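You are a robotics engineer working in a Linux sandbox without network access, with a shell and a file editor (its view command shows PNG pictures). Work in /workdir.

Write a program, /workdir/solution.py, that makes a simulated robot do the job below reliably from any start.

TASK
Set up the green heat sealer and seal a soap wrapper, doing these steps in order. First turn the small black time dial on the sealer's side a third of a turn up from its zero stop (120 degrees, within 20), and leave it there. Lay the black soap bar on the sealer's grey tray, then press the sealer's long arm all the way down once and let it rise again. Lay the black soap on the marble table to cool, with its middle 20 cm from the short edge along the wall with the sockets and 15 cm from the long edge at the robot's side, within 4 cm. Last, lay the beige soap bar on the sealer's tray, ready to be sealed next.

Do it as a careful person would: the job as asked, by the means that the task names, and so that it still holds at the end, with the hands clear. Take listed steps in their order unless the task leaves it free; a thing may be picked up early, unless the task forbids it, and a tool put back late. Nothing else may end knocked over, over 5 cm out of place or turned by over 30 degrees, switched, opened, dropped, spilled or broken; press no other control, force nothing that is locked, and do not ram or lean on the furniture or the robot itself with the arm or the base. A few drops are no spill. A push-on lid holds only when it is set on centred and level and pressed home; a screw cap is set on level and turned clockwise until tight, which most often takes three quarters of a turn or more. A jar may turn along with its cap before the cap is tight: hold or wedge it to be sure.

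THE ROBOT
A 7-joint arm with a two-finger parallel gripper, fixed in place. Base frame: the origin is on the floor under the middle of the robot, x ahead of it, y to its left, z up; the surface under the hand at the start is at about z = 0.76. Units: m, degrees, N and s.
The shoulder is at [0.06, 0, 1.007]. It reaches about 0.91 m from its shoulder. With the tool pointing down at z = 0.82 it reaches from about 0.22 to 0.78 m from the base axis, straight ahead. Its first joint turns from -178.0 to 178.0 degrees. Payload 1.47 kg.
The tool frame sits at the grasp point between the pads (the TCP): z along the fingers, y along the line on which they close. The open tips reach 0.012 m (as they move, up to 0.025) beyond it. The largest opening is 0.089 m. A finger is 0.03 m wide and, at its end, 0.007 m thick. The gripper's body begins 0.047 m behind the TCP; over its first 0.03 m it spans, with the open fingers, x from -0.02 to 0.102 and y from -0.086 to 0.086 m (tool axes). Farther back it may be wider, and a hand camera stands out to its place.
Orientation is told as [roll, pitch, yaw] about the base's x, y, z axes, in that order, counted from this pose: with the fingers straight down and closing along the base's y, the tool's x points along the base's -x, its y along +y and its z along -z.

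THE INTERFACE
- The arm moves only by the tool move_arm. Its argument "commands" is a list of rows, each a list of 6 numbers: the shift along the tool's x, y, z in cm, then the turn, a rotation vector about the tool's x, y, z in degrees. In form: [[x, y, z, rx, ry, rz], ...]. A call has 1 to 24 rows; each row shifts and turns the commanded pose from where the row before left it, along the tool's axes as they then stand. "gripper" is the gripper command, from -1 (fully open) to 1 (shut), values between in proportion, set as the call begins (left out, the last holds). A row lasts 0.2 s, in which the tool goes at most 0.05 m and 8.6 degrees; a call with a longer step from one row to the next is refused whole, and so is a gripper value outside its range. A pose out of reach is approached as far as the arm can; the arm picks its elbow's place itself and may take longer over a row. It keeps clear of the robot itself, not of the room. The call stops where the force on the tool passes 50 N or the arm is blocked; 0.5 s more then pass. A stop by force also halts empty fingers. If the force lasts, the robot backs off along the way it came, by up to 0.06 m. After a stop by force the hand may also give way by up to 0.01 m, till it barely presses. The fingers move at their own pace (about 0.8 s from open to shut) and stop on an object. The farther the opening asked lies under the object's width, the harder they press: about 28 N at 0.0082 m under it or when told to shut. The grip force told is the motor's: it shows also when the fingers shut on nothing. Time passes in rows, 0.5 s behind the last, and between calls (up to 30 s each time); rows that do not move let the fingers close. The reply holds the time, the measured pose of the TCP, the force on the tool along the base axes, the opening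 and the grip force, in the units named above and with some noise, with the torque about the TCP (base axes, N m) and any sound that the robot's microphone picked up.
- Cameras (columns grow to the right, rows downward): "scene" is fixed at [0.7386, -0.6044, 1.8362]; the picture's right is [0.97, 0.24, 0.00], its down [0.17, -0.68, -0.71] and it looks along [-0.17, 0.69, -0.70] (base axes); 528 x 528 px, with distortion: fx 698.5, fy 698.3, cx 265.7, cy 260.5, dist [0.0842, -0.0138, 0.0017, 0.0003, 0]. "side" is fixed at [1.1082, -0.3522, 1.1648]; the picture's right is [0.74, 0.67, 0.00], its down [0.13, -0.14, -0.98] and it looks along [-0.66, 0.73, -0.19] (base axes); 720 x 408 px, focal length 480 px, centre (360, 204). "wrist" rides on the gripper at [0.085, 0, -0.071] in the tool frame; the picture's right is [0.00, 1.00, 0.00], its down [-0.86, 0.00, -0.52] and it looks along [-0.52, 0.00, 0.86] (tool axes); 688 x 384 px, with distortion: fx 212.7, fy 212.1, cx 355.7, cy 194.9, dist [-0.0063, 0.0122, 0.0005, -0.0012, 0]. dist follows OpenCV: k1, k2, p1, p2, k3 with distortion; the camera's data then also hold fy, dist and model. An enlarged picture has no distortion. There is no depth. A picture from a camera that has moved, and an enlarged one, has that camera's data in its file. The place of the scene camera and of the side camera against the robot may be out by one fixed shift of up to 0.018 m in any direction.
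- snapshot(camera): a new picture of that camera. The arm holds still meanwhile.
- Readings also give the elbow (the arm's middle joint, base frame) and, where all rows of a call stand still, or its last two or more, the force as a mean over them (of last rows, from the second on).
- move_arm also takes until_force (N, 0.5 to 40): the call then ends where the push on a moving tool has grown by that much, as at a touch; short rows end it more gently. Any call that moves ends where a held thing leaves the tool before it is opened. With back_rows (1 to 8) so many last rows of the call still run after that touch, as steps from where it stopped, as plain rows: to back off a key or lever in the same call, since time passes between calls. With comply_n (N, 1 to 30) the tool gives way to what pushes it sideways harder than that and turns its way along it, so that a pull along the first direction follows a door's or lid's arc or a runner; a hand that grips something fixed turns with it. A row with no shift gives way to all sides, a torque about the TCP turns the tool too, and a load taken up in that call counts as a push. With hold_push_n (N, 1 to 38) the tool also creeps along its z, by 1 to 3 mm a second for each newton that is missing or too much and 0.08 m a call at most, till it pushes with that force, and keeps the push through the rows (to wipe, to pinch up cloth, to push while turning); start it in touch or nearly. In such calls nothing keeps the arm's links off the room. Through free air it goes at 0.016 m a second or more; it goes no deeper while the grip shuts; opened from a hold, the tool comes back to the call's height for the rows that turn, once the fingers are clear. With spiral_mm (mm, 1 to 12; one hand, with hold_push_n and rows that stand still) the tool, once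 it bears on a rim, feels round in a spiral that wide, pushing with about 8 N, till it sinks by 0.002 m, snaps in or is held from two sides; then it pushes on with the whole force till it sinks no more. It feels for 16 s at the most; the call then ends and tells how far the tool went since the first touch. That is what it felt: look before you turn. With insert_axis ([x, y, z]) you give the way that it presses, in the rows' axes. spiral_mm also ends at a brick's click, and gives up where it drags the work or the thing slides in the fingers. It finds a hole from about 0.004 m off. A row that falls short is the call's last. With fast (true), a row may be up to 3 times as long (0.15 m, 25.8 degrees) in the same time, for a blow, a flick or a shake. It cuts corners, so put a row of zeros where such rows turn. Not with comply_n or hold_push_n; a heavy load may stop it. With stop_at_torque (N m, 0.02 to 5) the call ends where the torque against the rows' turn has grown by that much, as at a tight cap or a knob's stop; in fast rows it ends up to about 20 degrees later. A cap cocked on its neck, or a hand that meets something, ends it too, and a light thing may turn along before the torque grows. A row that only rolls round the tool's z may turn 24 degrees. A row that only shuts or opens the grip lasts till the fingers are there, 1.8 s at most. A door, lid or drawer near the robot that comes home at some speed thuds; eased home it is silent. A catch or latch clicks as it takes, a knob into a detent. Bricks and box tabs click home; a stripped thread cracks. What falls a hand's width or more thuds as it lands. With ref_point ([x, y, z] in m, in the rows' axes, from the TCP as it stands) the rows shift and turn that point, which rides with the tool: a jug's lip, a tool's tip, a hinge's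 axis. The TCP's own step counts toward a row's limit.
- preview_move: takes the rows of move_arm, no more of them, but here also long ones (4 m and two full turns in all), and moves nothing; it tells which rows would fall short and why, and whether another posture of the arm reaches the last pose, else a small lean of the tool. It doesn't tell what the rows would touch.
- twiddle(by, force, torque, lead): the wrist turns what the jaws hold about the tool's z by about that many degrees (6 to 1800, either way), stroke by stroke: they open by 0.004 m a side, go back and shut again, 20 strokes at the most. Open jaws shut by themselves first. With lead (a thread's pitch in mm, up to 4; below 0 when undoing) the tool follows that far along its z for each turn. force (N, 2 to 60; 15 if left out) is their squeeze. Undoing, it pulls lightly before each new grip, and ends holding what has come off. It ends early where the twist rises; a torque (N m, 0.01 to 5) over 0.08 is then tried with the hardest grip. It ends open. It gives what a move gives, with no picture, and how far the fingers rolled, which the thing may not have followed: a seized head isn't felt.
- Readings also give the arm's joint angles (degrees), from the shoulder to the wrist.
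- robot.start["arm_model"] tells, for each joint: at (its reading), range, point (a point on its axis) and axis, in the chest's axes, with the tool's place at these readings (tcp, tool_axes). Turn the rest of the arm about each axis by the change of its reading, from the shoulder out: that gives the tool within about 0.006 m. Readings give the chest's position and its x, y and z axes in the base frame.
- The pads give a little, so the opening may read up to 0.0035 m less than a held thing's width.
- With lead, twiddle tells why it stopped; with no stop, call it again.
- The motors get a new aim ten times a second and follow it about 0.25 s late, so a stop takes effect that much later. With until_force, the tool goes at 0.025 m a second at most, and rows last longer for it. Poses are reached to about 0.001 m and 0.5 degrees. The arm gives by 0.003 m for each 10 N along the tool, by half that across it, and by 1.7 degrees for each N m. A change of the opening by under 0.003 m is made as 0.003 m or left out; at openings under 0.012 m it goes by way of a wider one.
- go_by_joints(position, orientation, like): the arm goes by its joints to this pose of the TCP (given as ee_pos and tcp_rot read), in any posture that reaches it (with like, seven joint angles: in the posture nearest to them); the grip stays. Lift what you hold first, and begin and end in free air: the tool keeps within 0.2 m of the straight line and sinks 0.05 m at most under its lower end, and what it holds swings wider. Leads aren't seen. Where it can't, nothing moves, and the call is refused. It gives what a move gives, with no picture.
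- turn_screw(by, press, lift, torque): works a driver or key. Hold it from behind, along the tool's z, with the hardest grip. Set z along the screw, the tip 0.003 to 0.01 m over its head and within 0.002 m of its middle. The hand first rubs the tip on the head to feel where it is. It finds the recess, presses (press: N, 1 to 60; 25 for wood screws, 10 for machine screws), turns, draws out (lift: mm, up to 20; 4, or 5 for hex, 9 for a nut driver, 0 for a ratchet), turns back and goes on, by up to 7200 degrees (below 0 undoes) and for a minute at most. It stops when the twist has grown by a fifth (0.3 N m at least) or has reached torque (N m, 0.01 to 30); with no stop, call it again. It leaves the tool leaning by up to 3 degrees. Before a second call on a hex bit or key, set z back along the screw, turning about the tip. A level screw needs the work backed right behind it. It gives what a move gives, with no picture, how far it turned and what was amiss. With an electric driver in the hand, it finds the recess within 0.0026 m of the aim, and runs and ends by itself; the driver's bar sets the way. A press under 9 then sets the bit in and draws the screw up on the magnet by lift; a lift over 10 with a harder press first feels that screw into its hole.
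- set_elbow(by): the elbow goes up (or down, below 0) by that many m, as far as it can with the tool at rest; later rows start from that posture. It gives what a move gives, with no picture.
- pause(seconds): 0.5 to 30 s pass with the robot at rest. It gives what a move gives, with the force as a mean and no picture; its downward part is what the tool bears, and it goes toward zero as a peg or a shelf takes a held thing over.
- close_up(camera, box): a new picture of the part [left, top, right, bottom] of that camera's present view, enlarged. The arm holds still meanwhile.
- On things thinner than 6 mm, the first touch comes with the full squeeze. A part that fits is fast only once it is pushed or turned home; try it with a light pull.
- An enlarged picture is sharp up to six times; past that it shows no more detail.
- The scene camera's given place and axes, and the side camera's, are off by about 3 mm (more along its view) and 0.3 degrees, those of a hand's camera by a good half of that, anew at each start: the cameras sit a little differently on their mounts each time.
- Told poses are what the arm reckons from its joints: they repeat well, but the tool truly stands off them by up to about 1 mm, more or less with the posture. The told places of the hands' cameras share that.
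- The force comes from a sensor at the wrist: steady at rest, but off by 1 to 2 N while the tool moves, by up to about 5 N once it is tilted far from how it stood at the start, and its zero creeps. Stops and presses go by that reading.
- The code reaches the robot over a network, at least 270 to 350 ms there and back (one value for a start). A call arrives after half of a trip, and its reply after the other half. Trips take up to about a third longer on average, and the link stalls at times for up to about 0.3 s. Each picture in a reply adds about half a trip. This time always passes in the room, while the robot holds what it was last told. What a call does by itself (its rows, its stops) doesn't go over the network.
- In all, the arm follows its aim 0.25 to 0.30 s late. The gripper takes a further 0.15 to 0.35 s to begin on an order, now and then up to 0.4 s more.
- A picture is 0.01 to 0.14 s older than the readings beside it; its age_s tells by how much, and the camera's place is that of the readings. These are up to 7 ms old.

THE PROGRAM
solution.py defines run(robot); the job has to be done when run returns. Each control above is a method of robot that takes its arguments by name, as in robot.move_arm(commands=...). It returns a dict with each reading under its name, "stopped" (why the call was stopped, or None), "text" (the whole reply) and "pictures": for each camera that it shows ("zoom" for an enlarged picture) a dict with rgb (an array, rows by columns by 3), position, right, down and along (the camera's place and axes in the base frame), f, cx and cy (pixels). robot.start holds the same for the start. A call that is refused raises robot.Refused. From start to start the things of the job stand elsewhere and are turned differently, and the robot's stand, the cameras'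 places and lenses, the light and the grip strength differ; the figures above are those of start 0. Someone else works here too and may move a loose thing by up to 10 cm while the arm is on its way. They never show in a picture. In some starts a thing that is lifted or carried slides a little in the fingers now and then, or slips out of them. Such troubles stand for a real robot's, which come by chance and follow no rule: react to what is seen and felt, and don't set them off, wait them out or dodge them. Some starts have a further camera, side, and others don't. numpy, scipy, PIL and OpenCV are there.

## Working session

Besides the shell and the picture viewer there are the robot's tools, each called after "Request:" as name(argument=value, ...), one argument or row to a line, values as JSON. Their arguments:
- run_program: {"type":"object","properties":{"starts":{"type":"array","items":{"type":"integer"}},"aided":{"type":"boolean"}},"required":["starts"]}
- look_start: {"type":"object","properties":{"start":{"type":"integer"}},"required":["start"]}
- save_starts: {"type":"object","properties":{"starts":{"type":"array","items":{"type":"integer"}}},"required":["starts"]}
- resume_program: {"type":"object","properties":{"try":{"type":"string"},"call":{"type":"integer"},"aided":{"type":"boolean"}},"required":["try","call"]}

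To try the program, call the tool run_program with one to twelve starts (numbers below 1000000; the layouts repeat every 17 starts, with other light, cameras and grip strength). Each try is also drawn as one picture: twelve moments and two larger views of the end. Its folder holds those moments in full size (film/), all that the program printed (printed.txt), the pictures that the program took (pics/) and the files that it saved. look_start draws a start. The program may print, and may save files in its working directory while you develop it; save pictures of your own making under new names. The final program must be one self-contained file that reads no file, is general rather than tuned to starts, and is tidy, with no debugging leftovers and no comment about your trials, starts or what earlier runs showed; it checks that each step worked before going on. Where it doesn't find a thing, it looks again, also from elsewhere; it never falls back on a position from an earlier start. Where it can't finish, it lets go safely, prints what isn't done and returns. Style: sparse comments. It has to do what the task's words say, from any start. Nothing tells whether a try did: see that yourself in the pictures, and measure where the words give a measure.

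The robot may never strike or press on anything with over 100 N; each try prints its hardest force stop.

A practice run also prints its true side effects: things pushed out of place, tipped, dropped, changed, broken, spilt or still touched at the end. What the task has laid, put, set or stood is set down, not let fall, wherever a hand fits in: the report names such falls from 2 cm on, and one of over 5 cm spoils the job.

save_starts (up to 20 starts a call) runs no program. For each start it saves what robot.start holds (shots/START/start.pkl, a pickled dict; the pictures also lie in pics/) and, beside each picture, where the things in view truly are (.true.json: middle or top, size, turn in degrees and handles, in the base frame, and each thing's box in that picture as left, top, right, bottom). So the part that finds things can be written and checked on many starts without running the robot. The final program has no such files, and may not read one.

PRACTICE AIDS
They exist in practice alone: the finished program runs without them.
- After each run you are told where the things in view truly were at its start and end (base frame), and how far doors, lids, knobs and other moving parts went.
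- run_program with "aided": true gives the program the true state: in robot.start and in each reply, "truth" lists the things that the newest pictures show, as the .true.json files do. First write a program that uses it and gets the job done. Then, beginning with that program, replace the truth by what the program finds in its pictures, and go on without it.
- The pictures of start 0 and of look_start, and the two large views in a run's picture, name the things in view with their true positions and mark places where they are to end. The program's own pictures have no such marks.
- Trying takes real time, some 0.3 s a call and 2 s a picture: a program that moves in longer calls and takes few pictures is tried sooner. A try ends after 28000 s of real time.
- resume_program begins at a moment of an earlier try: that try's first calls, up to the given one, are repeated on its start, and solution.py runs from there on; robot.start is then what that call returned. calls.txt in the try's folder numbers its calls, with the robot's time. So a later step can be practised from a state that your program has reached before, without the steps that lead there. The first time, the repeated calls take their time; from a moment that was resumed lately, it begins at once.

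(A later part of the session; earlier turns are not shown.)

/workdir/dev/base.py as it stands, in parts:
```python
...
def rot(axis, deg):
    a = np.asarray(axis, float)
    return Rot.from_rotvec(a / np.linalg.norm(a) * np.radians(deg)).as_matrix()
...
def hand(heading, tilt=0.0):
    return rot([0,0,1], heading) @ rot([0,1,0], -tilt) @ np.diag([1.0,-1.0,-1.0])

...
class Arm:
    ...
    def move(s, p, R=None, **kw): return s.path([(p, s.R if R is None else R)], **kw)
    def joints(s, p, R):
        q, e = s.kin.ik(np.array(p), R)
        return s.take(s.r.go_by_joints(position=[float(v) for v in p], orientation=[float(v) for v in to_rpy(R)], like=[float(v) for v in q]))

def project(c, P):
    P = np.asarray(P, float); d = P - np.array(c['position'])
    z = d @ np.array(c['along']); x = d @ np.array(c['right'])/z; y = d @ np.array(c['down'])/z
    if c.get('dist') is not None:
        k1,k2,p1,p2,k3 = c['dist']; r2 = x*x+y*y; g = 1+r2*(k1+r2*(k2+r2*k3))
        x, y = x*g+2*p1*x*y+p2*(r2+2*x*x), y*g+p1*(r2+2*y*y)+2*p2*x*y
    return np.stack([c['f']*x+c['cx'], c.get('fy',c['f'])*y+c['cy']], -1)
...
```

View /workdir/dev/m1.png

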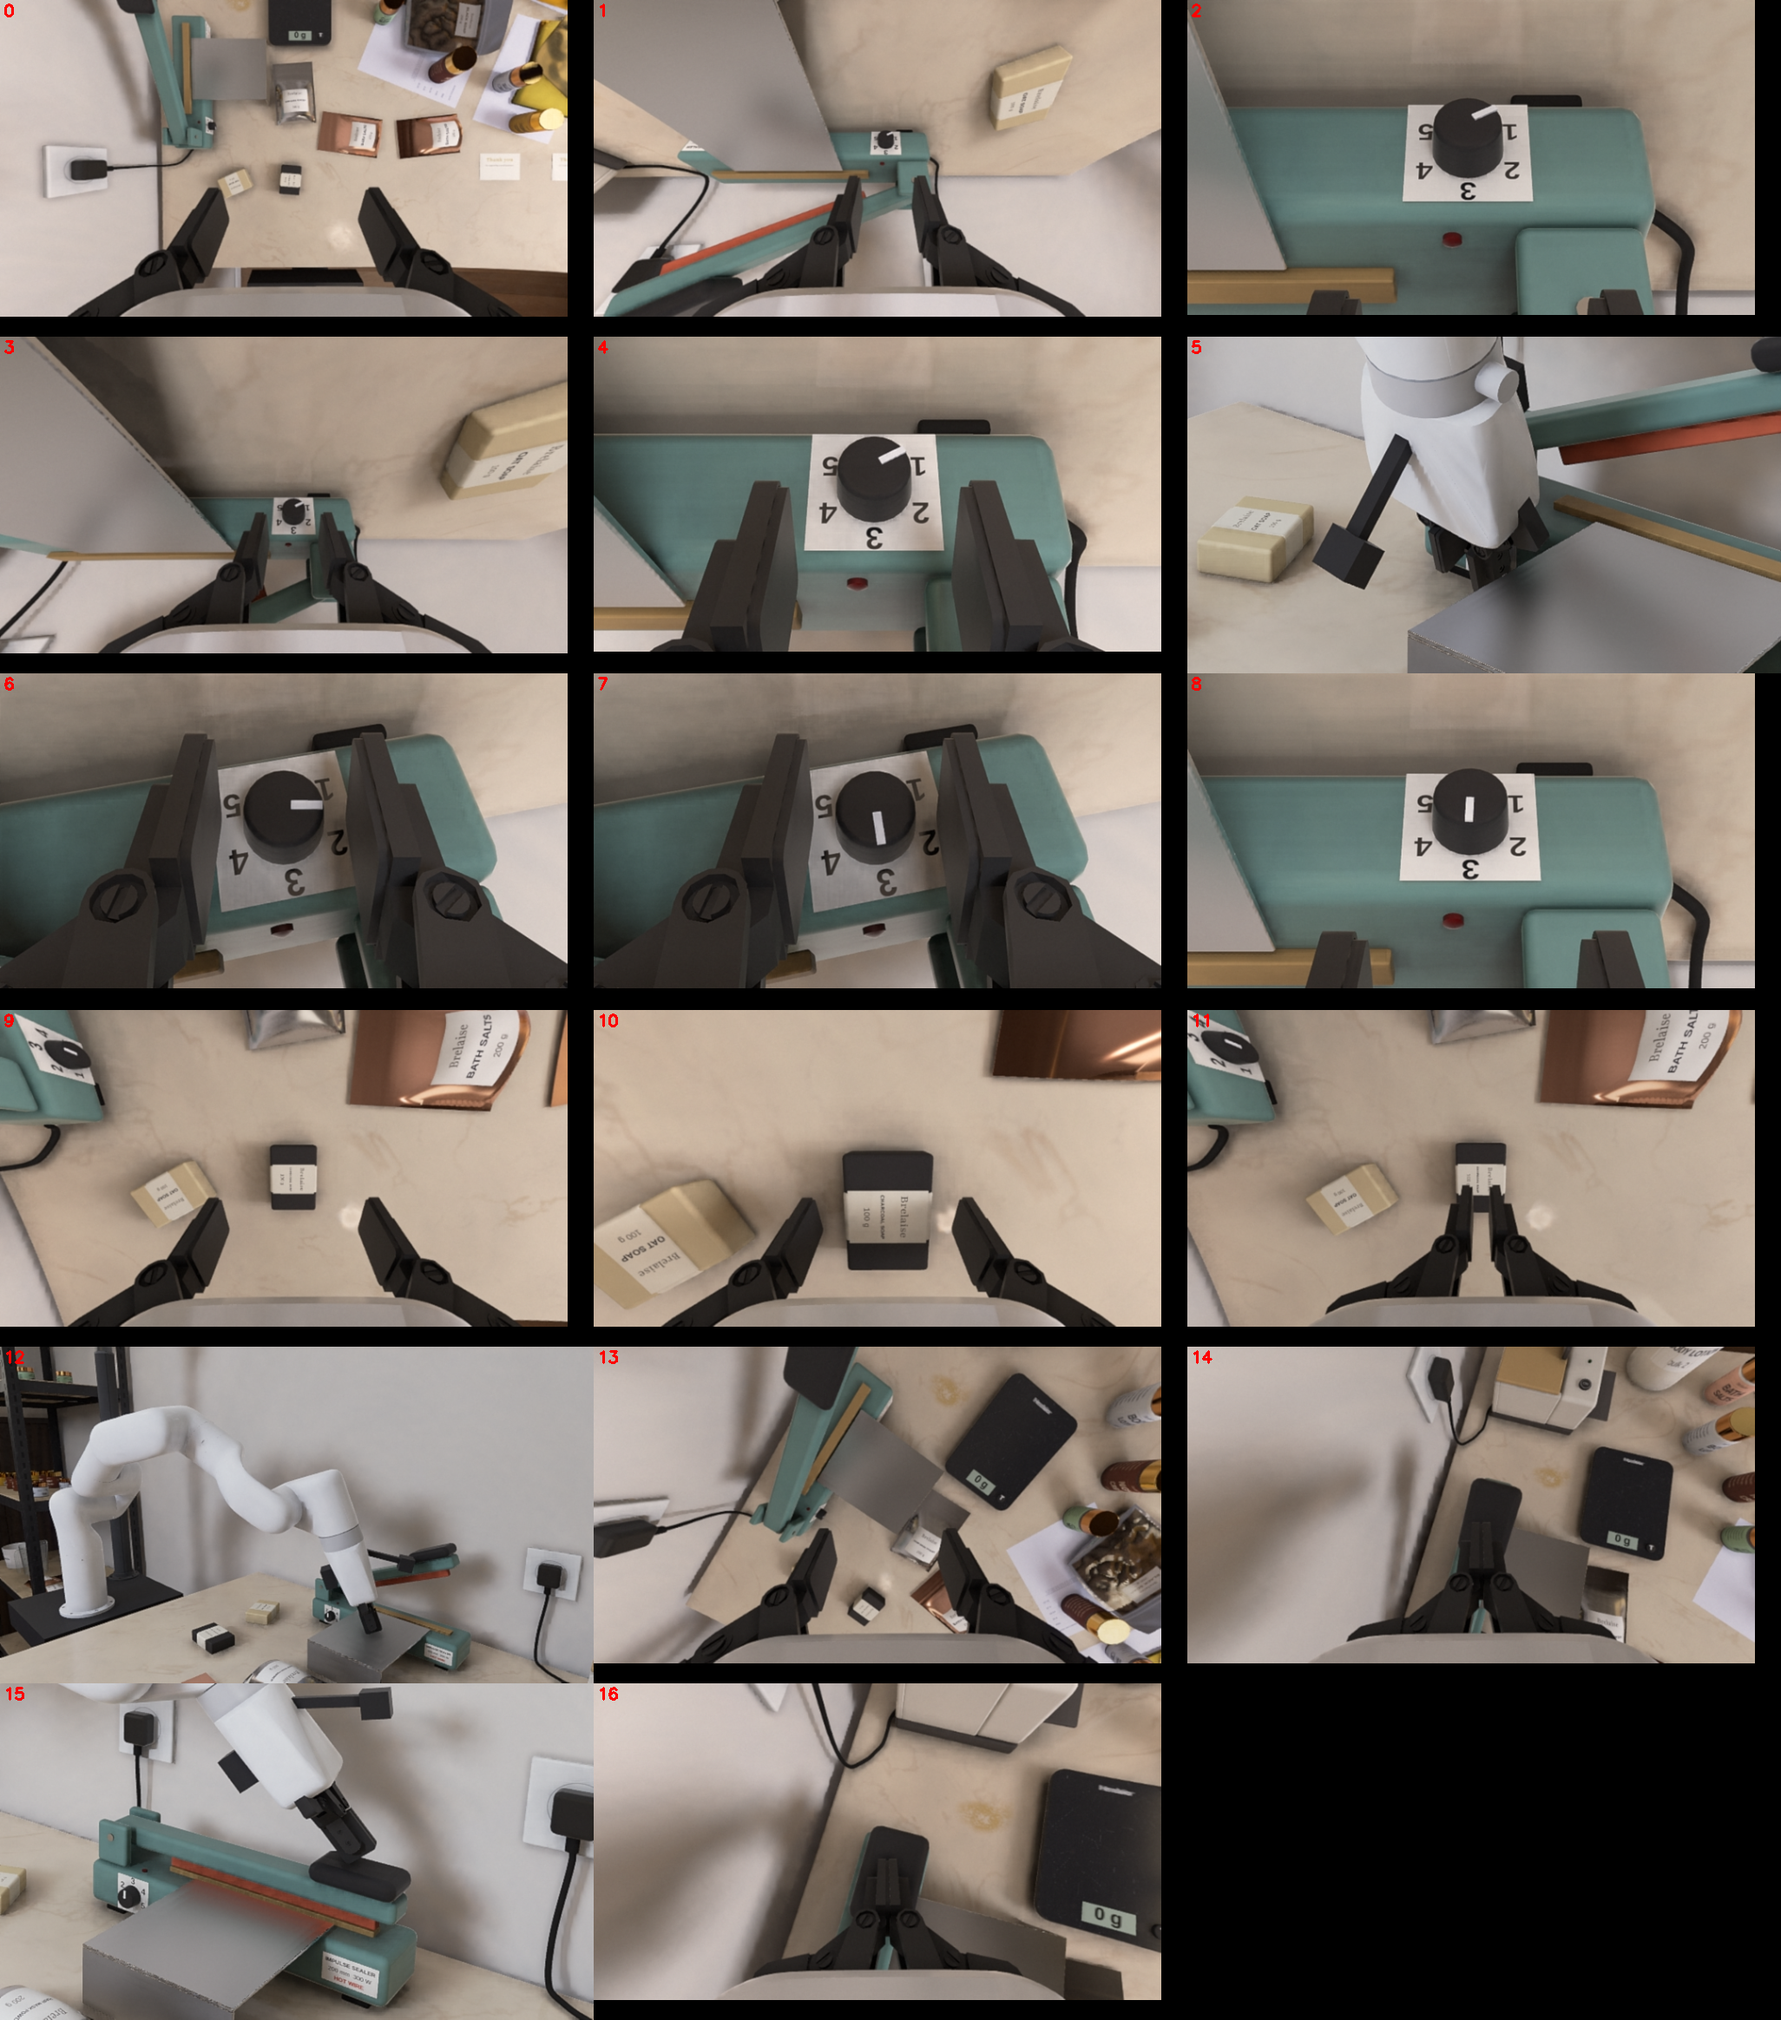

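```bash
cd /workdir; df -h . | tail -1; cat > dev/e3.py <<'E'
def gcmd(w): return float(np.clip(1-2*w/0.089,-1,1))
def run(robot):
    a = Arm(robot); log=[]
    def snap(tag):
        o=robot.snapshot(camera='wrist'); log.append((tag,o['truth'],a.p,a.R,a.o['grip_width'])); return o
    def zoom(tag,c,pt,half):
        u, v = project(c, pt); h, w = c['rgb'].shape[:2]
        o = robot.close_up(camera='wrist', box=[int(max(0,u-half)), int(max(0,v-half)), int(min(w,u+half)), int(min(h,v+half))])
        log.append((tag,o['truth'],a.p,a.R,a.o['grip_width']))
    o=a.joints([0.47,0.03,1.2], hand(0,15)); print(o['joint angles'],o['stopped'])
    o=snap('survey')
    T = {t['name']:t for t in robot.start['truth']+o['truth']}
    soaps = [t for t in o['truth'] if t['name']=='soap bar']
    D = np.array(T['sealer time dial']['pivot'])
    def dp(th, back=0.0):
        R = rot([0,1,0],th)@hand(-90,-25)
        return D + rot([0,1,0],th)@np.array([0,-0.0035,-0.002]) - R@np.array([-0.015,0,0.025+back]),R
    a.move(D+[0.0,-0.14,0.25],hand(-90,-15),gripper=gcmd(0.034))
    snap('sealer')
    a.move(*dp(0,0.12))
    c=snap('far')['pictures']['wrist']; zoom('farzoom',c,D,45)
    a.move(*dp(0,0.04))
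    c=snap('near')['pictures']['wrist']; zoom('nearzoom',c,D,60)
    a.move(*dp(0,0.2),gripper=gcmd(0.075))
    for s in soaps:
        c=np.array(s['centre']); az=np.degrees(np.arctan2(c[1],c[0]-0.06)); h=(s['yaw']-az+90)%180-90+az
        tilt=20 if np.hypot(c[0]-0.06,c[1])>0.35 else 0
        if c[1]>D[1]+0.02: tilt=35
        R=hand(h,tilt)
        rows=a.rows([(c-R@[0,0,0.15],R)],step=0.5,turn=60)
        print(robot.preview_move(commands=rows))
        o=a.move(c-R@[0,0,0.15],R); print(c,h,tilt,o['joint angles'],o['stopped'])
        snap('hover')
        o=a.move(a.p+[0,-0.02,0.05])
    rows=a.rows([(np.array([0.2,0,0.8]),hand(0,30)),(np.array([0.9,0,0.8]),hand(0,0))],step=0.5,turn=60)
    print(robot.preview_move(commands=rows))
    pickle.dump(log,open('log.pkl','wb'))
E
cat dev/base.py dev/e3.py > solution.py
```

```text
/dev/vda        252G  1.5G   80G   2% /
```

Request:
run_program(
  starts=[1,2,3,4,5,6,7,8,9,10,11,12],
  aided=true,
)

```text
start 1: the program ran to its end; ended at 24 s after 20 calls; force stops 0; side effects: none; picture: runs/005_start1/film.png
truly, at the start (base frame, m): sealer time dial middle [0.62, 0.293, 0.79], turned to 0.0 degrees (shut 0.0, open 240.0); soap bar middle [0.554, 0.074, 0.772], turned -6.0 degrees; sealer tray top [0.755, 0.271, 0.818], turned 0.0 degrees; sealer arm middle [0.743, 0.34, 0.912], turned to 22.0 degrees (shut 22.0, open 0.0); marble table top [0.8, -0.515, 0.76], turned -90.0 degrees; soap bar middle [0.495, 0.24, 0.772], turned -35.0 degrees; heat sealer plug middle [0.515, 0.458, 0.93], turned 0.0 degrees
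truly, at the end (base frame, m): sealer time dial middle [0.62, 0.293, 0.79], turned to 0.0 degrees (shut 0.0, open 240.0); soap bar middle [0.554, 0.074, 0.772], turned -6.0 degrees; sealer tray top [0.755, 0.271, 0.818], turned 0.0 degrees; sealer arm middle [0.743, 0.34, 0.912], turned to 22.0 degrees (shut 22.0, open 0.0); soap bar middle [0.495, 0.24, 0.772], turned -35.0 degrees; heat sealer plug middle [0.515, 0.458, 0.93], turned 0.0 degrees; heat sealer cord middle [0.523, 0.422, 0.804]; heat sealer middle [0.725, 0.262, 0.81], turned 0.0 degrees; zip pouch middle [0.715, 0.075, 0.776], turned -86.0 degrees; zip pouch middle [0.6, -0.08, 0.776], turned -8.0 degrees
truly, parts that move: sealer time dial turns from 0 (shut) to 240 (open) degrees: 0 at the start, 0 to 0 on the way, 0 at the end; sealer arm turns from 22 (shut) to 0 (open) degrees: 22 at the start, 22 to 22 on the way, 22 at the end
w': 0.0, 'tilt': 0, 'foot_top_z': [0.76, 0.86]}, {'name': 'heat sealer plug', 'centre': [0.515, 0.458, 0.93], 'size': [0.036, 0.04, 0.043], 'yaw': 0.0, 'tilt': 90, 'foot_top_z': [0.91, 0.95]}, {'name': 'heat sealer cord', 'centre': [0.523, 0.422, 0.804], 'corners': [[0.558, 0.35, 0.78], [0.514, 0.453, 0.821], [0.514, 0.453, 0.821], [0.558, 0.35, 0.78]], 'top_z': 0.9}, {'name': 'zip pouch', 'centre': [0.595, -0.3, 0.776], 'size': [0.11, 0.17, 0.033], 'yaw': 6.0, 'tilt': 0, 'foot_top_z': [0.76, 0.793]}], 'pictures': {}}
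[0.495 0.24  0.772] -35.0 20 [8.8, 2.6, 33.3, 125.8, -27.4, 50.8, 94.4] None
{'stopped': None, 'text': 'would fall short: row 1, 2, 3 (row 1: joint 4 at its end (1 is at the shoulder); short by 0.14 m and 13.0 degrees; no clear posture reaches the last pose from here)', 'would fall short': 'row 1, 2, 3 (row 1: joint 4 at its end (1 is at the shoulder); short by 0.14 m and 13.0 degrees; no clear posture reaches the last pose from here)', 'truth': [{'name': 'sealer time dial', 'centre': [0.62, 0.293, 0.79], 'handles': [[0.62, 0.29, 0.79]], 'moves': 'turns', 'axis': [0.0, 1.0, 0.0], 'pivot': [0.62, 0.3, 0.79], 'now': 0.0, 'shut_open': [0.0, 240.0]}, {'name': 'soap bar', 'centre': [0.554, 0.074, 0.772], 'size': [0.08, 0.055, 0.024], 'yaw': -6.0, 'tilt': 0, 'foot_top_z': [0.76, 0.784]}, {'name': 'sealer tray', 'top': [0.755, 0.271, 0.818], 'size': [0.124, 0.18], 'yaw': 0.0}, {'name': 'sealer arm', 'centre': [0.743, 0.34, 0.912], 'handles': [[0.814, 0.34, 0.971]], 'moves': 'turns', 'axis': [0.0, -1.0, 0.0], 'pivot': [0.585, 0.34, 0.845], 'now': 22.0, 'shut_open': [22.0, 0.0]}, {'name': 'soap bar', 'centre': [0.495, 0.24, 0.772], 'size': [0.08, 0.055, 0.024], 'yaw': -35.0, 'tilt': 0, 'foot_top_z': [0.76, 0.784]}, {'name': 'heat sealer plug', 'centre': [0.515, 0.458, 0.93], 'size': [0.036, 0.04, 0.043], 'yaw': 0.0, 'tilt': 90, 'foot_top_z': [0.91, 0.95]}, {'name': 'heat sealer cord', 'centre': [0.523, 0.422, 0.804], 'corners': [[0.558, 0.35, 0.78], [0.514, 0.453, 0.821], [0.514, 0.453, 0.821], [0.558, 0.35, 0.78]], 'top_z': 0.9}, {'name': 'heat sealer', 'centre': [0.725, 0.262, 0.81], 'size': [0.33, 0.235, 0.1], 'yaw': 0.0, 'tilt': 0, 'foot_top_z': [0.76, 0.86]}, {'name': 'zip pouch', 'centre': [0.715, 0.075, 0.776], 'size': [0.11, 0.17, 0.033], 'yaw': -86.0, 'tilt': 0, 'foot_top_z':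 [0.76, 0.793]}, {'name': 'zip pouch', 'centre': [0.6, -0.08, 0.776], 'size': [0.11, 0.17, 0.033], 'yaw': -8.0, 'tilt': 0, 'foot_top_z': [0.76, 0.793]}], 'pictures': {}}

start 2: the program ran to its end; ended at 27 s after 20 calls; force stops 0; side effects: none; picture: runs/005_start2/film.png
truly, at the start (base frame, m): sealer time dial middle [0.62, 0.292, 0.79], turned to 0.0 degrees (shut 0.0, open 240.0); soap bar middle [0.317, -0.046, 0.772], turned -158.0 degrees; sealer tray top [0.755, 0.271, 0.818], turned 0.0 degrees; sealer arm middle [0.743, 0.34, 0.912], turned to 22.0 degrees (shut 22.0, open 0.0); marble table top [0.8, -0.515, 0.76], turned -90.0 degrees; soap bar middle [0.426, 0.38, 0.772], turned -138.0 degrees
truly, at the end (base frame, m): sealer time dial middle [0.62, 0.292, 0.79], turned to 0.0 degrees (shut 0.0, open 240.0); soap bar middle [0.317, -0.046, 0.772], turned -158.0 degrees; sealer tray top [0.755, 0.271, 0.818], turned 0.0 degrees; sealer arm middle [0.743, 0.34, 0.912], turned to 22.0 degrees (shut 22.0, open 0.0); soap bar middle [0.426, 0.38, 0.772], turned -138.0 degrees; heat sealer plug middle [0.515, 0.458, 0.93], turned 0.0 degrees; heat sealer cord middle [0.523, 0.422, 0.804]; heat sealer middle [0.725, 0.262, 0.81], turned 0.0 degrees; zip pouch middle [0.715, 0.075, 0.776], turned -86.0 degrees
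truly, parts that move: sealer time dial turns from 0 (shut) to 240 (open) degrees: 0 at the start, 0 to 0 on the way, 0 at the end; sealer arm turns from 22 (shut) to 0 (open) degrees: 22 at the start, 22 to 22 on the way, 22 at the end; parcel scale tare button slides from 0 (shut) to 2 (open) mm: -0 at the start, -0 to -0 on the way, -0 at the end
, 'pivot': [0.585, 0.34, 0.845], 'now': 22.0, 'shut_open': [22.0, 0.0]}, {'name': 'soap bar', 'centre': [0.426, 0.38, 0.772], 'size': [0.08, 0.055, 0.024], 'yaw': -138.0, 'tilt': 0, 'foot_top_z': [0.76, 0.784]}, {'name': 'zip pouch', 'centre': [0.6, -0.08, 0.776], 'size': [0.11, 0.17, 0.033], 'yaw': -8.0, 'tilt': 0, 'foot_top_z': [0.76, 0.793]}, {'name': 'zip pouch', 'centre': [0.595, -0.3, 0.776], 'size': [0.11, 0.17, 0.033], 'yaw': 6.0, 'tilt': 0, 'foot_top_z': [0.76, 0.793]}, {'name': 'zip pouch', 'centre': [0.715, 0.075, 0.776], 'size': [0.11, 0.17, 0.033], 'yaw': -86.0, 'tilt': 0, 'foot_top_z': [0.76, 0.793]}], 'pictures': {}}
[0.426 0.38  0.772] 42.00000000000001 35 [21.8, -12.4, 31.7, 159.1, 21.5, -2.4, -9.2] None
{'stopped': None, 'text': 'would fall short: row 1, 2, 3 (row 1: joint 4 at its end (1 is at the shoulder); short by 0.206 m and 23.0 degrees; no clear posture reaches the last pose from here)', 'would fall short': 'row 1, 2, 3 (row 1: joint 4 at its end (1 is at the shoulder); short by 0.206 m and 23.0 degrees; no clear posture reaches the last pose from here)', 'truth': [{'name': 'sealer time dial', 'centre': [0.62, 0.292, 0.79], 'handles': [[0.62, 0.29, 0.79]], 'moves': 'turns', 'axis': [0.0, 1.0, 0.0], 'pivot': [0.62, 0.3, 0.79], 'now': 0.0, 'shut_open': [0.0, 240.0]}, {'name': 'soap bar', 'centre': [0.317, -0.046, 0.772], 'size': [0.08, 0.055, 0.024], 'yaw': -158.0, 'tilt': 0, 'foot_top_z': [0.76, 0.784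]}, {'name': 'sealer tray', 'top': [0.755, 0.271, 0.818], 'size': [0.124, 0.18], 'yaw': 0.0}, {'name': 'sealer arm', 'centre': [0.743, 0.34, 0.912], 'handles': [[0.815, 0.34, 0.971]], 'moves': 'turns', 'axis': [0.0, -1.0, 0.0], 'pivot': [0.585, 0.34, 0.845], 'now': 22.0, 'shut_open': [22.0, 0.0]}, {'name': 'soap bar', 'centre': [0.426, 0.38, 0.772], 'size': [0.08, 0.055, 0.024], 'yaw': -138.0, 'tilt': 0, 'foot_top_z': [0.76, 0.784]}, {'name': 'heat sealer plug', 'centre': [0.515, 0.458, 0.93], 'size': [0.036, 0.04, 0.043], 'yaw': 0.0, 'tilt': 90, 'foot_top_z': [0.91, 0.95]}, {'name': 'heat sealer cord', 'centre': [0.523, 0.422, 0.804], 'corners': [[0.558, 0.35, 0.78], [0.514, 0.453, 0.821], [0.514, 0.453, 0.821], [0.558, 0.35, 0.78]], 'top_z': 0.9}, {'name': 'heat sealer', 'centre': [0.725, 0.262, 0.81], 'size': [0.33, 0.235, 0.1], 'yaw': 0.0, 'tilt': 0, 'foot_top_z': [0.76, 0.86]}, {'name': 'zip pouch', 'centre': [0.715, 0.075, 0.776], 'size': [0.11, 0.17, 0.033], 'yaw': -86.0, 'tilt': 0, 'foot_top_z': [0.76, 0.793]}], 'pictures': {}}

start 3: the program ran to its end; ended at 30 s after 20 calls; force stops 0; side effects: none; picture: runs/005_start3/film.png
truly, at the start (base frame, m): sealer time dial middle [0.62, 0.293, 0.79], turned to 0.0 degrees (shut 0.0, open 240.0); soap bar middle [0.387, -0.116, 0.772], turned 103.0 degrees; sealer tray top [0.755, 0.271, 0.818], turned 0.0 degrees; sealer arm middle [0.743, 0.34, 0.912], turned to 22.0 degrees (shut 22.0, open 0.0); soap bar middle [0.468, 0.353, 0.772], turned 113.0 degrees; zip pouch middle [0.6, -0.08, 0.776], turned -8.0 degrees
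truly, at the end (base frame, m): sealer time dial middle [0.62, 0.293, 0.79], turned to 0.0 degrees (shut 0.0, open 240.0); soap bar middle [0.387, -0.116, 0.772], turned 103.0 degrees; sealer tray top [0.755, 0.271, 0.818], turned 0.0 degrees; sealer arm middle [0.743, 0.34, 0.912], turned to 22.0 degrees (shut 22.0, open 0.0); soap bar middle [0.468, 0.353, 0.772], turned 113.0 degrees; heat sealer plug middle [0.515, 0.458, 0.93], turned 0.0 degrees; zip pouch middle [0.715, 0.075, 0.776], turned -86.0 degrees; heat sealer cord middle [0.523, 0.422, 0.804]; heat sealer middle [0.725, 0.262, 0.81], turned 0.0 degrees; zip pouch middle [0.6, -0.08, 0.776], turned -8.0 degrees
truly, parts that move: sealer time dial turns from 0 (shut) to 240 (open) degrees: 0 at the start, 0 to 0 on the way, 0 at the end; sealer arm turns from 22 (shut) to 0 (open) degrees: 22 at the start, 22 to 22 on the way, 22 at the end; parcel scale tare button slides from 0 (shut) to 2 (open) mm: -0 at the start, -0 to -0 on the way, -0 at the end
8, 0.055, 0.024], 'yaw': 113.0, 'tilt': 0, 'foot_top_z': [0.76, 0.784]}, {'name': 'zip pouch', 'centre': [0.6, -0.08, 0.776], 'size': [0.11, 0.17, 0.033], 'yaw': -8.0, 'tilt': 0, 'foot_top_z': [0.76, 0.793]}, {'name': 'zip pouch', 'centre': [0.595, -0.3, 0.776], 'size': [0.11, 0.17, 0.033], 'yaw': 6.0, 'tilt': 0, 'foot_top_z': [0.76, 0.793]}, {'name': 'zip pouch', 'centre': [0.715, 0.075, 0.776], 'size': [0.11, 0.17, 0.033], 'yaw': -86.0, 'tilt': 0, 'foot_top_z': [0.76, 0.793]}], 'pictures': {}}
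[0.468 0.353 0.772] 113.0 35 [-110.3, -86.9, 70.1, 105.4, 89.6, 139.7, 175.3] None
{'stopped': None, 'text': 'would fall short: row 1, 2, 3, 4, 5 (row 1: joint 7 at its end (1 is at the shoulder); short by 0.106 m and 44.0 degrees; no clear posture reaches the last pose from here)', 'would fall short': 'row 1, 2, 3, 4, 5 (row 1: joint 7 at its end (1 is at the shoulder); short by 0.106 m and 44.0 degrees; no clear posture reaches the last pose from here)', 'truth': [{'name': 'sealer time dial', 'centre': [0.62, 0.293, 0.79], 'handles': [[0.62, 0.29, 0.79]], 'moves': 'turns', 'axis': [0.0, 1.0, 0.0], 'pivot': [0.62, 0.3, 0.79], 'now': 0.0, 'shut_open': [0.0, 240.0]}, {'name': 'soap bar', 'centre': [0.387, -0.116, 0.772], 'size': [0.08, 0.055, 0.024], 'yaw': 103.0, 'tilt': 0, 'foot_top_z': [0.76, 0.784]}, {'name': 'sealer tray', 'top': [0.755, 0.271, 0.818], 'size': [0.124, 0.18], 'yaw': 0.0}, {'name': 'sealer arm', 'centre': [0.743, 0.34, 0.912], 'handles': [[0.814, 0.34, 0.971]], 'moves': 'turns', 'axis': [0.0, -1.0, 0.0], 'pivot': [0.585, 0.34, 0.845], 'now': 22.0, 'shut_open': [22.0, 0.0]}, {'name': 'soap bar', 'centre': [0.468, 0.353, 0.772], 'size': [0.08, 0.055, 0.024], 'yaw': 113.0, 'tilt': 0, 'foot_top_z': [0.76, 0.784]}, {'name': 'heat sealer plug', 'centre': [0.515, 0.458, 0.93], 'size': [0.036, 0.04, 0.043], 'yaw': 0.0, 'tilt': 90, 'foot_top_z': [0.91, 0.95]}, {'name': 'zip pouch', 'centre': [0.715, 0.075, 0.776], 'size': [0.11, 0.17, 0.033], 'yaw': -86.0, 'tilt': 0, 'foot_top_z': [0.76, 0.793]}, {'name': 'heat sealer cord', 'centre': [0.523, 0.422, 0.804], 'corners': [[0.558, 0.35, 0.78], [0.514, 0.453, 0.821], [0.514, 0.453, 0.821], [0.558, 0.35, 0.78]], 'top_z': 0.9}, {'name': 'heat sealer', 'centre': [0.725, 0.262, 0.81], 'size': [0.33, 0.235, 0.1], 'yaw':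 0.0, 'tilt': 0, 'foot_top_z': [0.76, 0.86]}, {'name': 'zip pouch', 'centre': [0.6, -0.08, 0.776], 'size': [0.11, 0.17, 0.033], 'yaw': -8.0, 'tilt': 0, 'foot_top_z': [0.76, 0.793]}], 'pictures': {}}

start 4: the program ran to its end; ended at 28 s after 20 calls; force stops 0; side effects: none; picture: runs/005_start4/film.png
truly, at the start (base frame, m): sealer time dial middle [0.62, 0.292, 0.79], turned to 0.0 degrees (shut 0.0, open 240.0); soap bar middle [0.411, 0.121, 0.772], turned 109.0 degrees; sealer tray top [0.755, 0.271, 0.818], turned 0.0 degrees; sealer arm middle [0.743, 0.34, 0.912], turned to 22.0 degrees (shut 22.0, open 0.0); marble table top [0.8, -0.515, 0.76], turned -90.0 degrees; soap bar middle [0.327, 0.107, 0.772], turned -87.0 degrees
truly, at the end (base frame, m): sealer time dial middle [0.62, 0.292, 0.79], turned to 0.0 degrees (shut 0.0, open 240.0); soap bar middle [0.411, 0.121, 0.772], turned 109.0 degrees; sealer tray top [0.755, 0.271, 0.818], turned 0.0 degrees; sealer arm middle [0.743, 0.34, 0.912], turned to 22.0 degrees (shut 22.0, open 0.0); soap bar middle [0.327, 0.107, 0.772], turned -87.0 degrees; zip pouch middle [0.6, -0.08, 0.776], turned -8.0 degrees; zip pouch middle [0.715, 0.075, 0.776], turned -86.0 degrees; heat sealer plug middle [0.515, 0.458, 0.93], turned 0.0 degrees; heat sealer cord middle [0.523, 0.422, 0.804]
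truly, parts that move: sealer time dial turns from 0 (shut) to 240 (open) degrees: 0 at the start, 0 to 0 on the way, 0 at the end; sealer arm turns from 22 (shut) to 0 (open) degrees: 22 at the start, 22 to 22 on the way, 22 at the end; parcel scale tare button slides from 0 (shut) to 2 (open) mm: -0 at the start, -0 to -0 on the way, -0 at the end
lt': 0, 'foot_top_z': [0.76, 0.793]}, {'name': 'zip pouch', 'centre': [0.715, 0.075, 0.776], 'size': [0.11, 0.17, 0.033], 'yaw': -86.0, 'tilt': 0, 'foot_top_z': [0.76, 0.793]}, {'name': 'heat sealer plug', 'centre': [0.515, 0.458, 0.93], 'size': [0.036, 0.04, 0.043], 'yaw': 0.0, 'tilt': 90, 'foot_top_z': [0.91, 0.95]}, {'name': 'heat sealer cord', 'centre': [0.523, 0.422, 0.804], 'corners': [[0.558, 0.35, 0.78], [0.514, 0.453, 0.821], [0.514, 0.453, 0.821], [0.558, 0.35, 0.78]], 'top_z': 0.9}, {'name': 'heat sealer', 'centre': [0.725, 0.262, 0.81], 'size': [0.33, 0.235, 0.1], 'yaw': 0.0, 'tilt': 0, 'foot_top_z': [0.76, 0.86]}], 'pictures': {}}
[0.327 0.107 0.772] 93.0 0 [60.1, 104.7, -134.9, 122.8, 86.3, 150.6, 175.5] None
{'stopped': None, 'text': "would fall short: row 1, 2, 3, 4, 5 (row 1: the arm would meet the robot's body; short by 0.089 m and 35.0 degrees; no clear posture reaches the last pose from here)", 'would fall short': "row 1, 2, 3, 4, 5 (row 1: the arm would meet the robot's body; short by 0.089 m and 35.0 degrees; no clear posture reaches the last pose from here)", 'truth': [{'name': 'sealer time dial', 'centre': [0.62, 0.292, 0.79], 'handles': [[0.62, 0.29, 0.79]], 'moves': 'turns', 'axis': [0.0, 1.0, 0.0], 'pivot': [0.62, 0.3, 0.79], 'now': 0.0, 'shut_open': [0.0, 240.0]}, {'name': 'soap bar', 'centre': [0.411, 0.121, 0.772], 'size': [0.08, 0.055, 0.024], 'yaw': 109.0, 'tilt': 0, 'foot_top_z': [0.76, 0.784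]}, {'name': 'sealer tray', 'top': [0.755, 0.271, 0.818], 'size': [0.124, 0.18], 'yaw': 0.0}, {'name': 'sealer arm', 'centre': [0.743, 0.34, 0.912], 'handles': [[0.815, 0.34, 0.971]], 'moves': 'turns', 'axis': [0.0, -1.0, 0.0], 'pivot': [0.585, 0.34, 0.845], 'now': 22.0, 'shut_open': [22.0, 0.0]}, {'name': 'soap bar', 'centre': [0.327, 0.107, 0.772], 'size': [0.08, 0.055, 0.024], 'yaw': -87.0, 'tilt': 0, 'foot_top_z': [0.76, 0.784]}, {'name': 'zip pouch', 'centre': [0.6, -0.08, 0.776], 'size': [0.11, 0.17, 0.033], 'yaw': -8.0, 'tilt': 0, 'foot_top_z': [0.76, 0.793]}, {'name': 'zip pouch', 'centre': [0.715, 0.075, 0.776], 'size': [0.11, 0.17, 0.033], 'yaw': -86.0, 'tilt': 0, 'foot_top_z': [0.76, 0.793]}, {'name': 'heat sealer plug', 'centre': [0.515, 0.458, 0.93], 'size': [0.036, 0.04, 0.043], 'yaw': 0.0, 'tilt': 90, 'foot_top_z': [0.91, 0.95]}, {'name': 'heat sealer cord', 'centre': [0.523, 0.422, 0.804], 'corners': [[0.558, 0.35, 0.78], [0.514, 0.453, 0.821], [0.514, 0.453, 0.821], [0.558, 0.35, 0.78]], 'top_z': 0.9}], 'pictures': {}}

start 5: the program ran to its end; ended at 24 s after 20 calls; force stops 0; side effects: none; picture: runs/005_start5/film.png
truly, at the start (base frame, m): sealer time dial middle [0.62, 0.292, 0.79], turned to 0.0 degrees (shut 0.0, open 240.0); soap bar middle [0.385, -0.092, 0.772], turned 1.0 degrees; sealer tray top [0.755, 0.271, 0.818], turned 0.0 degrees; sealer arm middle [0.743, 0.34, 0.912], turned to 22.0 degrees (shut 22.0, open 0.0); marble table top [0.8, -0.515, 0.76], turned -90.0 degrees; soap bar middle [0.48, 0.018, 0.772], turned -177.0 degrees
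truly, at the end (base frame, m): sealer time dial middle [0.62, 0.292, 0.79], turned to 0.0 degrees (shut 0.0, open 240.0); soap bar middle [0.385, -0.092, 0.772], turned 1.0 degrees; sealer tray top [0.755, 0.271, 0.818], turned 0.0 degrees; sealer arm middle [0.743, 0.34, 0.912], turned to 22.0 degrees (shut 22.0, open 0.0); soap bar middle [0.48, 0.018, 0.772], turned -177.0 degrees; zip pouch middle [0.6, -0.08, 0.776], turned -8.0 degrees; zip pouch middle [0.715, 0.075, 0.776], turned -86.0 degrees; zip pouch middle [0.595, -0.3, 0.776], turned 6.0 degrees
truly, parts that move: sealer time dial turns from 0 (shut) to 240 (open) degrees: 0 at the start, 0 to 0 on the way, 0 at the end; sealer arm turns from 22 (shut) to 0 (open) degrees: 22 at the start, 22 to 22 on the way, 22 at the end; parcel scale tare button slides from 0 (shut) to 2 (open) mm: -0 at the start, -0 to -0 on the way, -0 at the end
 [0.755, 0.271, 0.818], 'size': [0.124, 0.18], 'yaw': 0.0}, {'name': 'sealer arm', 'centre': [0.743, 0.34, 0.912], 'handles': [[0.815, 0.34, 0.971]], 'moves': 'turns', 'axis': [0.0, -1.0, 0.0], 'pivot': [0.585, 0.34, 0.845], 'now': 22.0, 'shut_open': [22.0, 0.0]}, {'name': 'soap bar', 'centre': [0.48, 0.018, 0.772], 'size': [0.08, 0.055, 0.024], 'yaw': -177.0, 'tilt': 0, 'foot_top_z': [0.76, 0.784]}, {'name': 'zip pouch', 'centre': [0.6, -0.08, 0.776], 'size': [0.11, 0.17, 0.033], 'yaw': -8.0, 'tilt': 0, 'foot_top_z': [0.76, 0.793]}, {'name': 'zip pouch', 'centre': [0.595, -0.3, 0.776], 'size': [0.11, 0.17, 0.033], 'yaw': 6.0, 'tilt': 0, 'foot_top_z': [0.76, 0.793]}, {'name': 'zip pouch', 'centre': [0.715, 0.075, 0.776], 'size': [0.11, 0.17, 0.033], 'yaw': -86.0, 'tilt': 0, 'foot_top_z': [0.76, 0.793]}], 'pictures': {}}
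[0.48  0.018 0.772] 3.0000000000000027 20 [-2.4, -28.7, 5.4, 160.2, 5.4, 28.5, -4.7] None
{'stopped': None, 'text': 'would fall short: row 1, 2, 3 (row 1: joint 4 at its end (1 is at the shoulder); short by 0.137 m and 5.0 degrees; no clear posture reaches the last pose from here)', 'would fall short': 'row 1, 2, 3 (row 1: joint 4 at its end (1 is at the shoulder); short by 0.137 m and 5.0 degrees; no clear posture reaches the last pose from here)', 'truth': [{'name': 'sealer time dial', 'centre': [0.62, 0.292, 0.79], 'handles': [[0.62, 0.29, 0.79]], 'moves': 'turns', 'axis': [0.0, 1.0, 0.0], 'pivot': [0.62, 0.3, 0.79], 'now': 0.0, 'shut_open': [0.0, 240.0]}, {'name': 'soap bar', 'centre': [0.385, -0.092, 0.772], 'size': [0.08, 0.055, 0.024], 'yaw': 1.0, 'tilt': 0, 'foot_top_z': [0.76, 0.784]}, {'name': 'sealer tray', 'top': [0.755, 0.271, 0.818], 'size': [0.124, 0.18], 'yaw': 0.0}, {'name': 'sealer arm', 'centre': [0.743, 0.34, 0.912], 'handles': [[0.815, 0.34, 0.971]], 'moves': 'turns', 'axis': [0.0, -1.0, 0.0], 'pivot': [0.585, 0.34, 0.845], 'now': 22.0, 'shut_open': [22.0, 0.0]}, {'name': 'soap bar', 'centre': [0.48, 0.018, 0.772], 'size': [0.08, 0.055, 0.024], 'yaw': -177.0, 'tilt': 0, 'foot_top_z': [0.76, 0.784]}, {'name': 'zip pouch', 'centre': [0.6, -0.08, 0.776], 'size': [0.11, 0.17, 0.033], 'yaw': -8.0, 'tilt': 0, 'foot_top_z': [0.76, 0.793]}, {'name': 'zip pouch', 'centre': [0.715, 0.075, 0.776], 'size': [0.11, 0.17, 0.033], 'yaw': -86.0, 'tilt': 0, 'foot_top_z': [0.76, 0.793]}, {'name': 'zip pouch', 'centre': [0.595, -0.3, 0.776], 'size': [0.11, 0.17, 0.033], 'yaw': 6.0, 'tilt': 0, 'foot_top_z': [0.76, 0.793]}], 'pictures': {}}

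start 6: the program ran to its end; ended at 32 s after 20 calls; force stops 0; side effects: none; picture: runs/005_start6/film.png
truly, at the start (base frame, m): sealer time dial middle [0.62, 0.292, 0.79], turned to 0.0 degrees (shut 0.0, open 240.0); soap bar middle [0.388, 0.21, 0.772], turned -88.0 degrees; sealer tray top [0.755, 0.271, 0.818], turned 0.0 degrees; sealer arm middle [0.743, 0.34, 0.912], turned to 22.0 degrees (shut 22.0, open 0.0); marble table top [0.8, -0.515, 0.76], turned -90.0 degrees; soap bar middle [0.488, -0.014, 0.772], turned -85.0 degrees
truly, at the end (base frame, m): sealer time dial middle [0.62, 0.292, 0.79], turned to 0.0 degrees (shut 0.0, open 240.0); soap bar middle [0.388, 0.21, 0.772], turned -88.0 degrees; sealer tray top [0.755, 0.271, 0.818], turned 0.0 degrees; sealer arm middle [0.743, 0.34, 0.912], turned to 22.0 degrees (shut 22.0, open 0.0); soap bar middle [0.488, -0.014, 0.772], turned -85.0 degrees; zip pouch middle [0.6, -0.08, 0.776], turned -8.0 degrees; zip pouch middle [0.715, 0.075, 0.776], turned -86.0 degrees; parcel scale tare button middle [0.864, 0.005, 0.779], slid to -0.0 (shut 0.0, open 0.002); heat sealer middle [0.725, 0.262, 0.81], turned 0.0 degrees; heat sealer plug middle [0.515, 0.458, 0.93], turned 0.0 degrees; heat sealer cord middle [0.523, 0.422, 0.804]
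truly, parts that move: sealer time dial turns from 0 (shut) to 240 (open) degrees: 0 at the start, 0 to 0 on the way, 0 at the end; sealer arm turns from 22 (shut) to 0 (open) degrees: 22 at the start, 22 to 22 on the way, 22 at the end; parcel scale tare button slides from 0 (shut) to 2 (open) mm: -0 at the start, -0 to -0 on the way, -0 at the end
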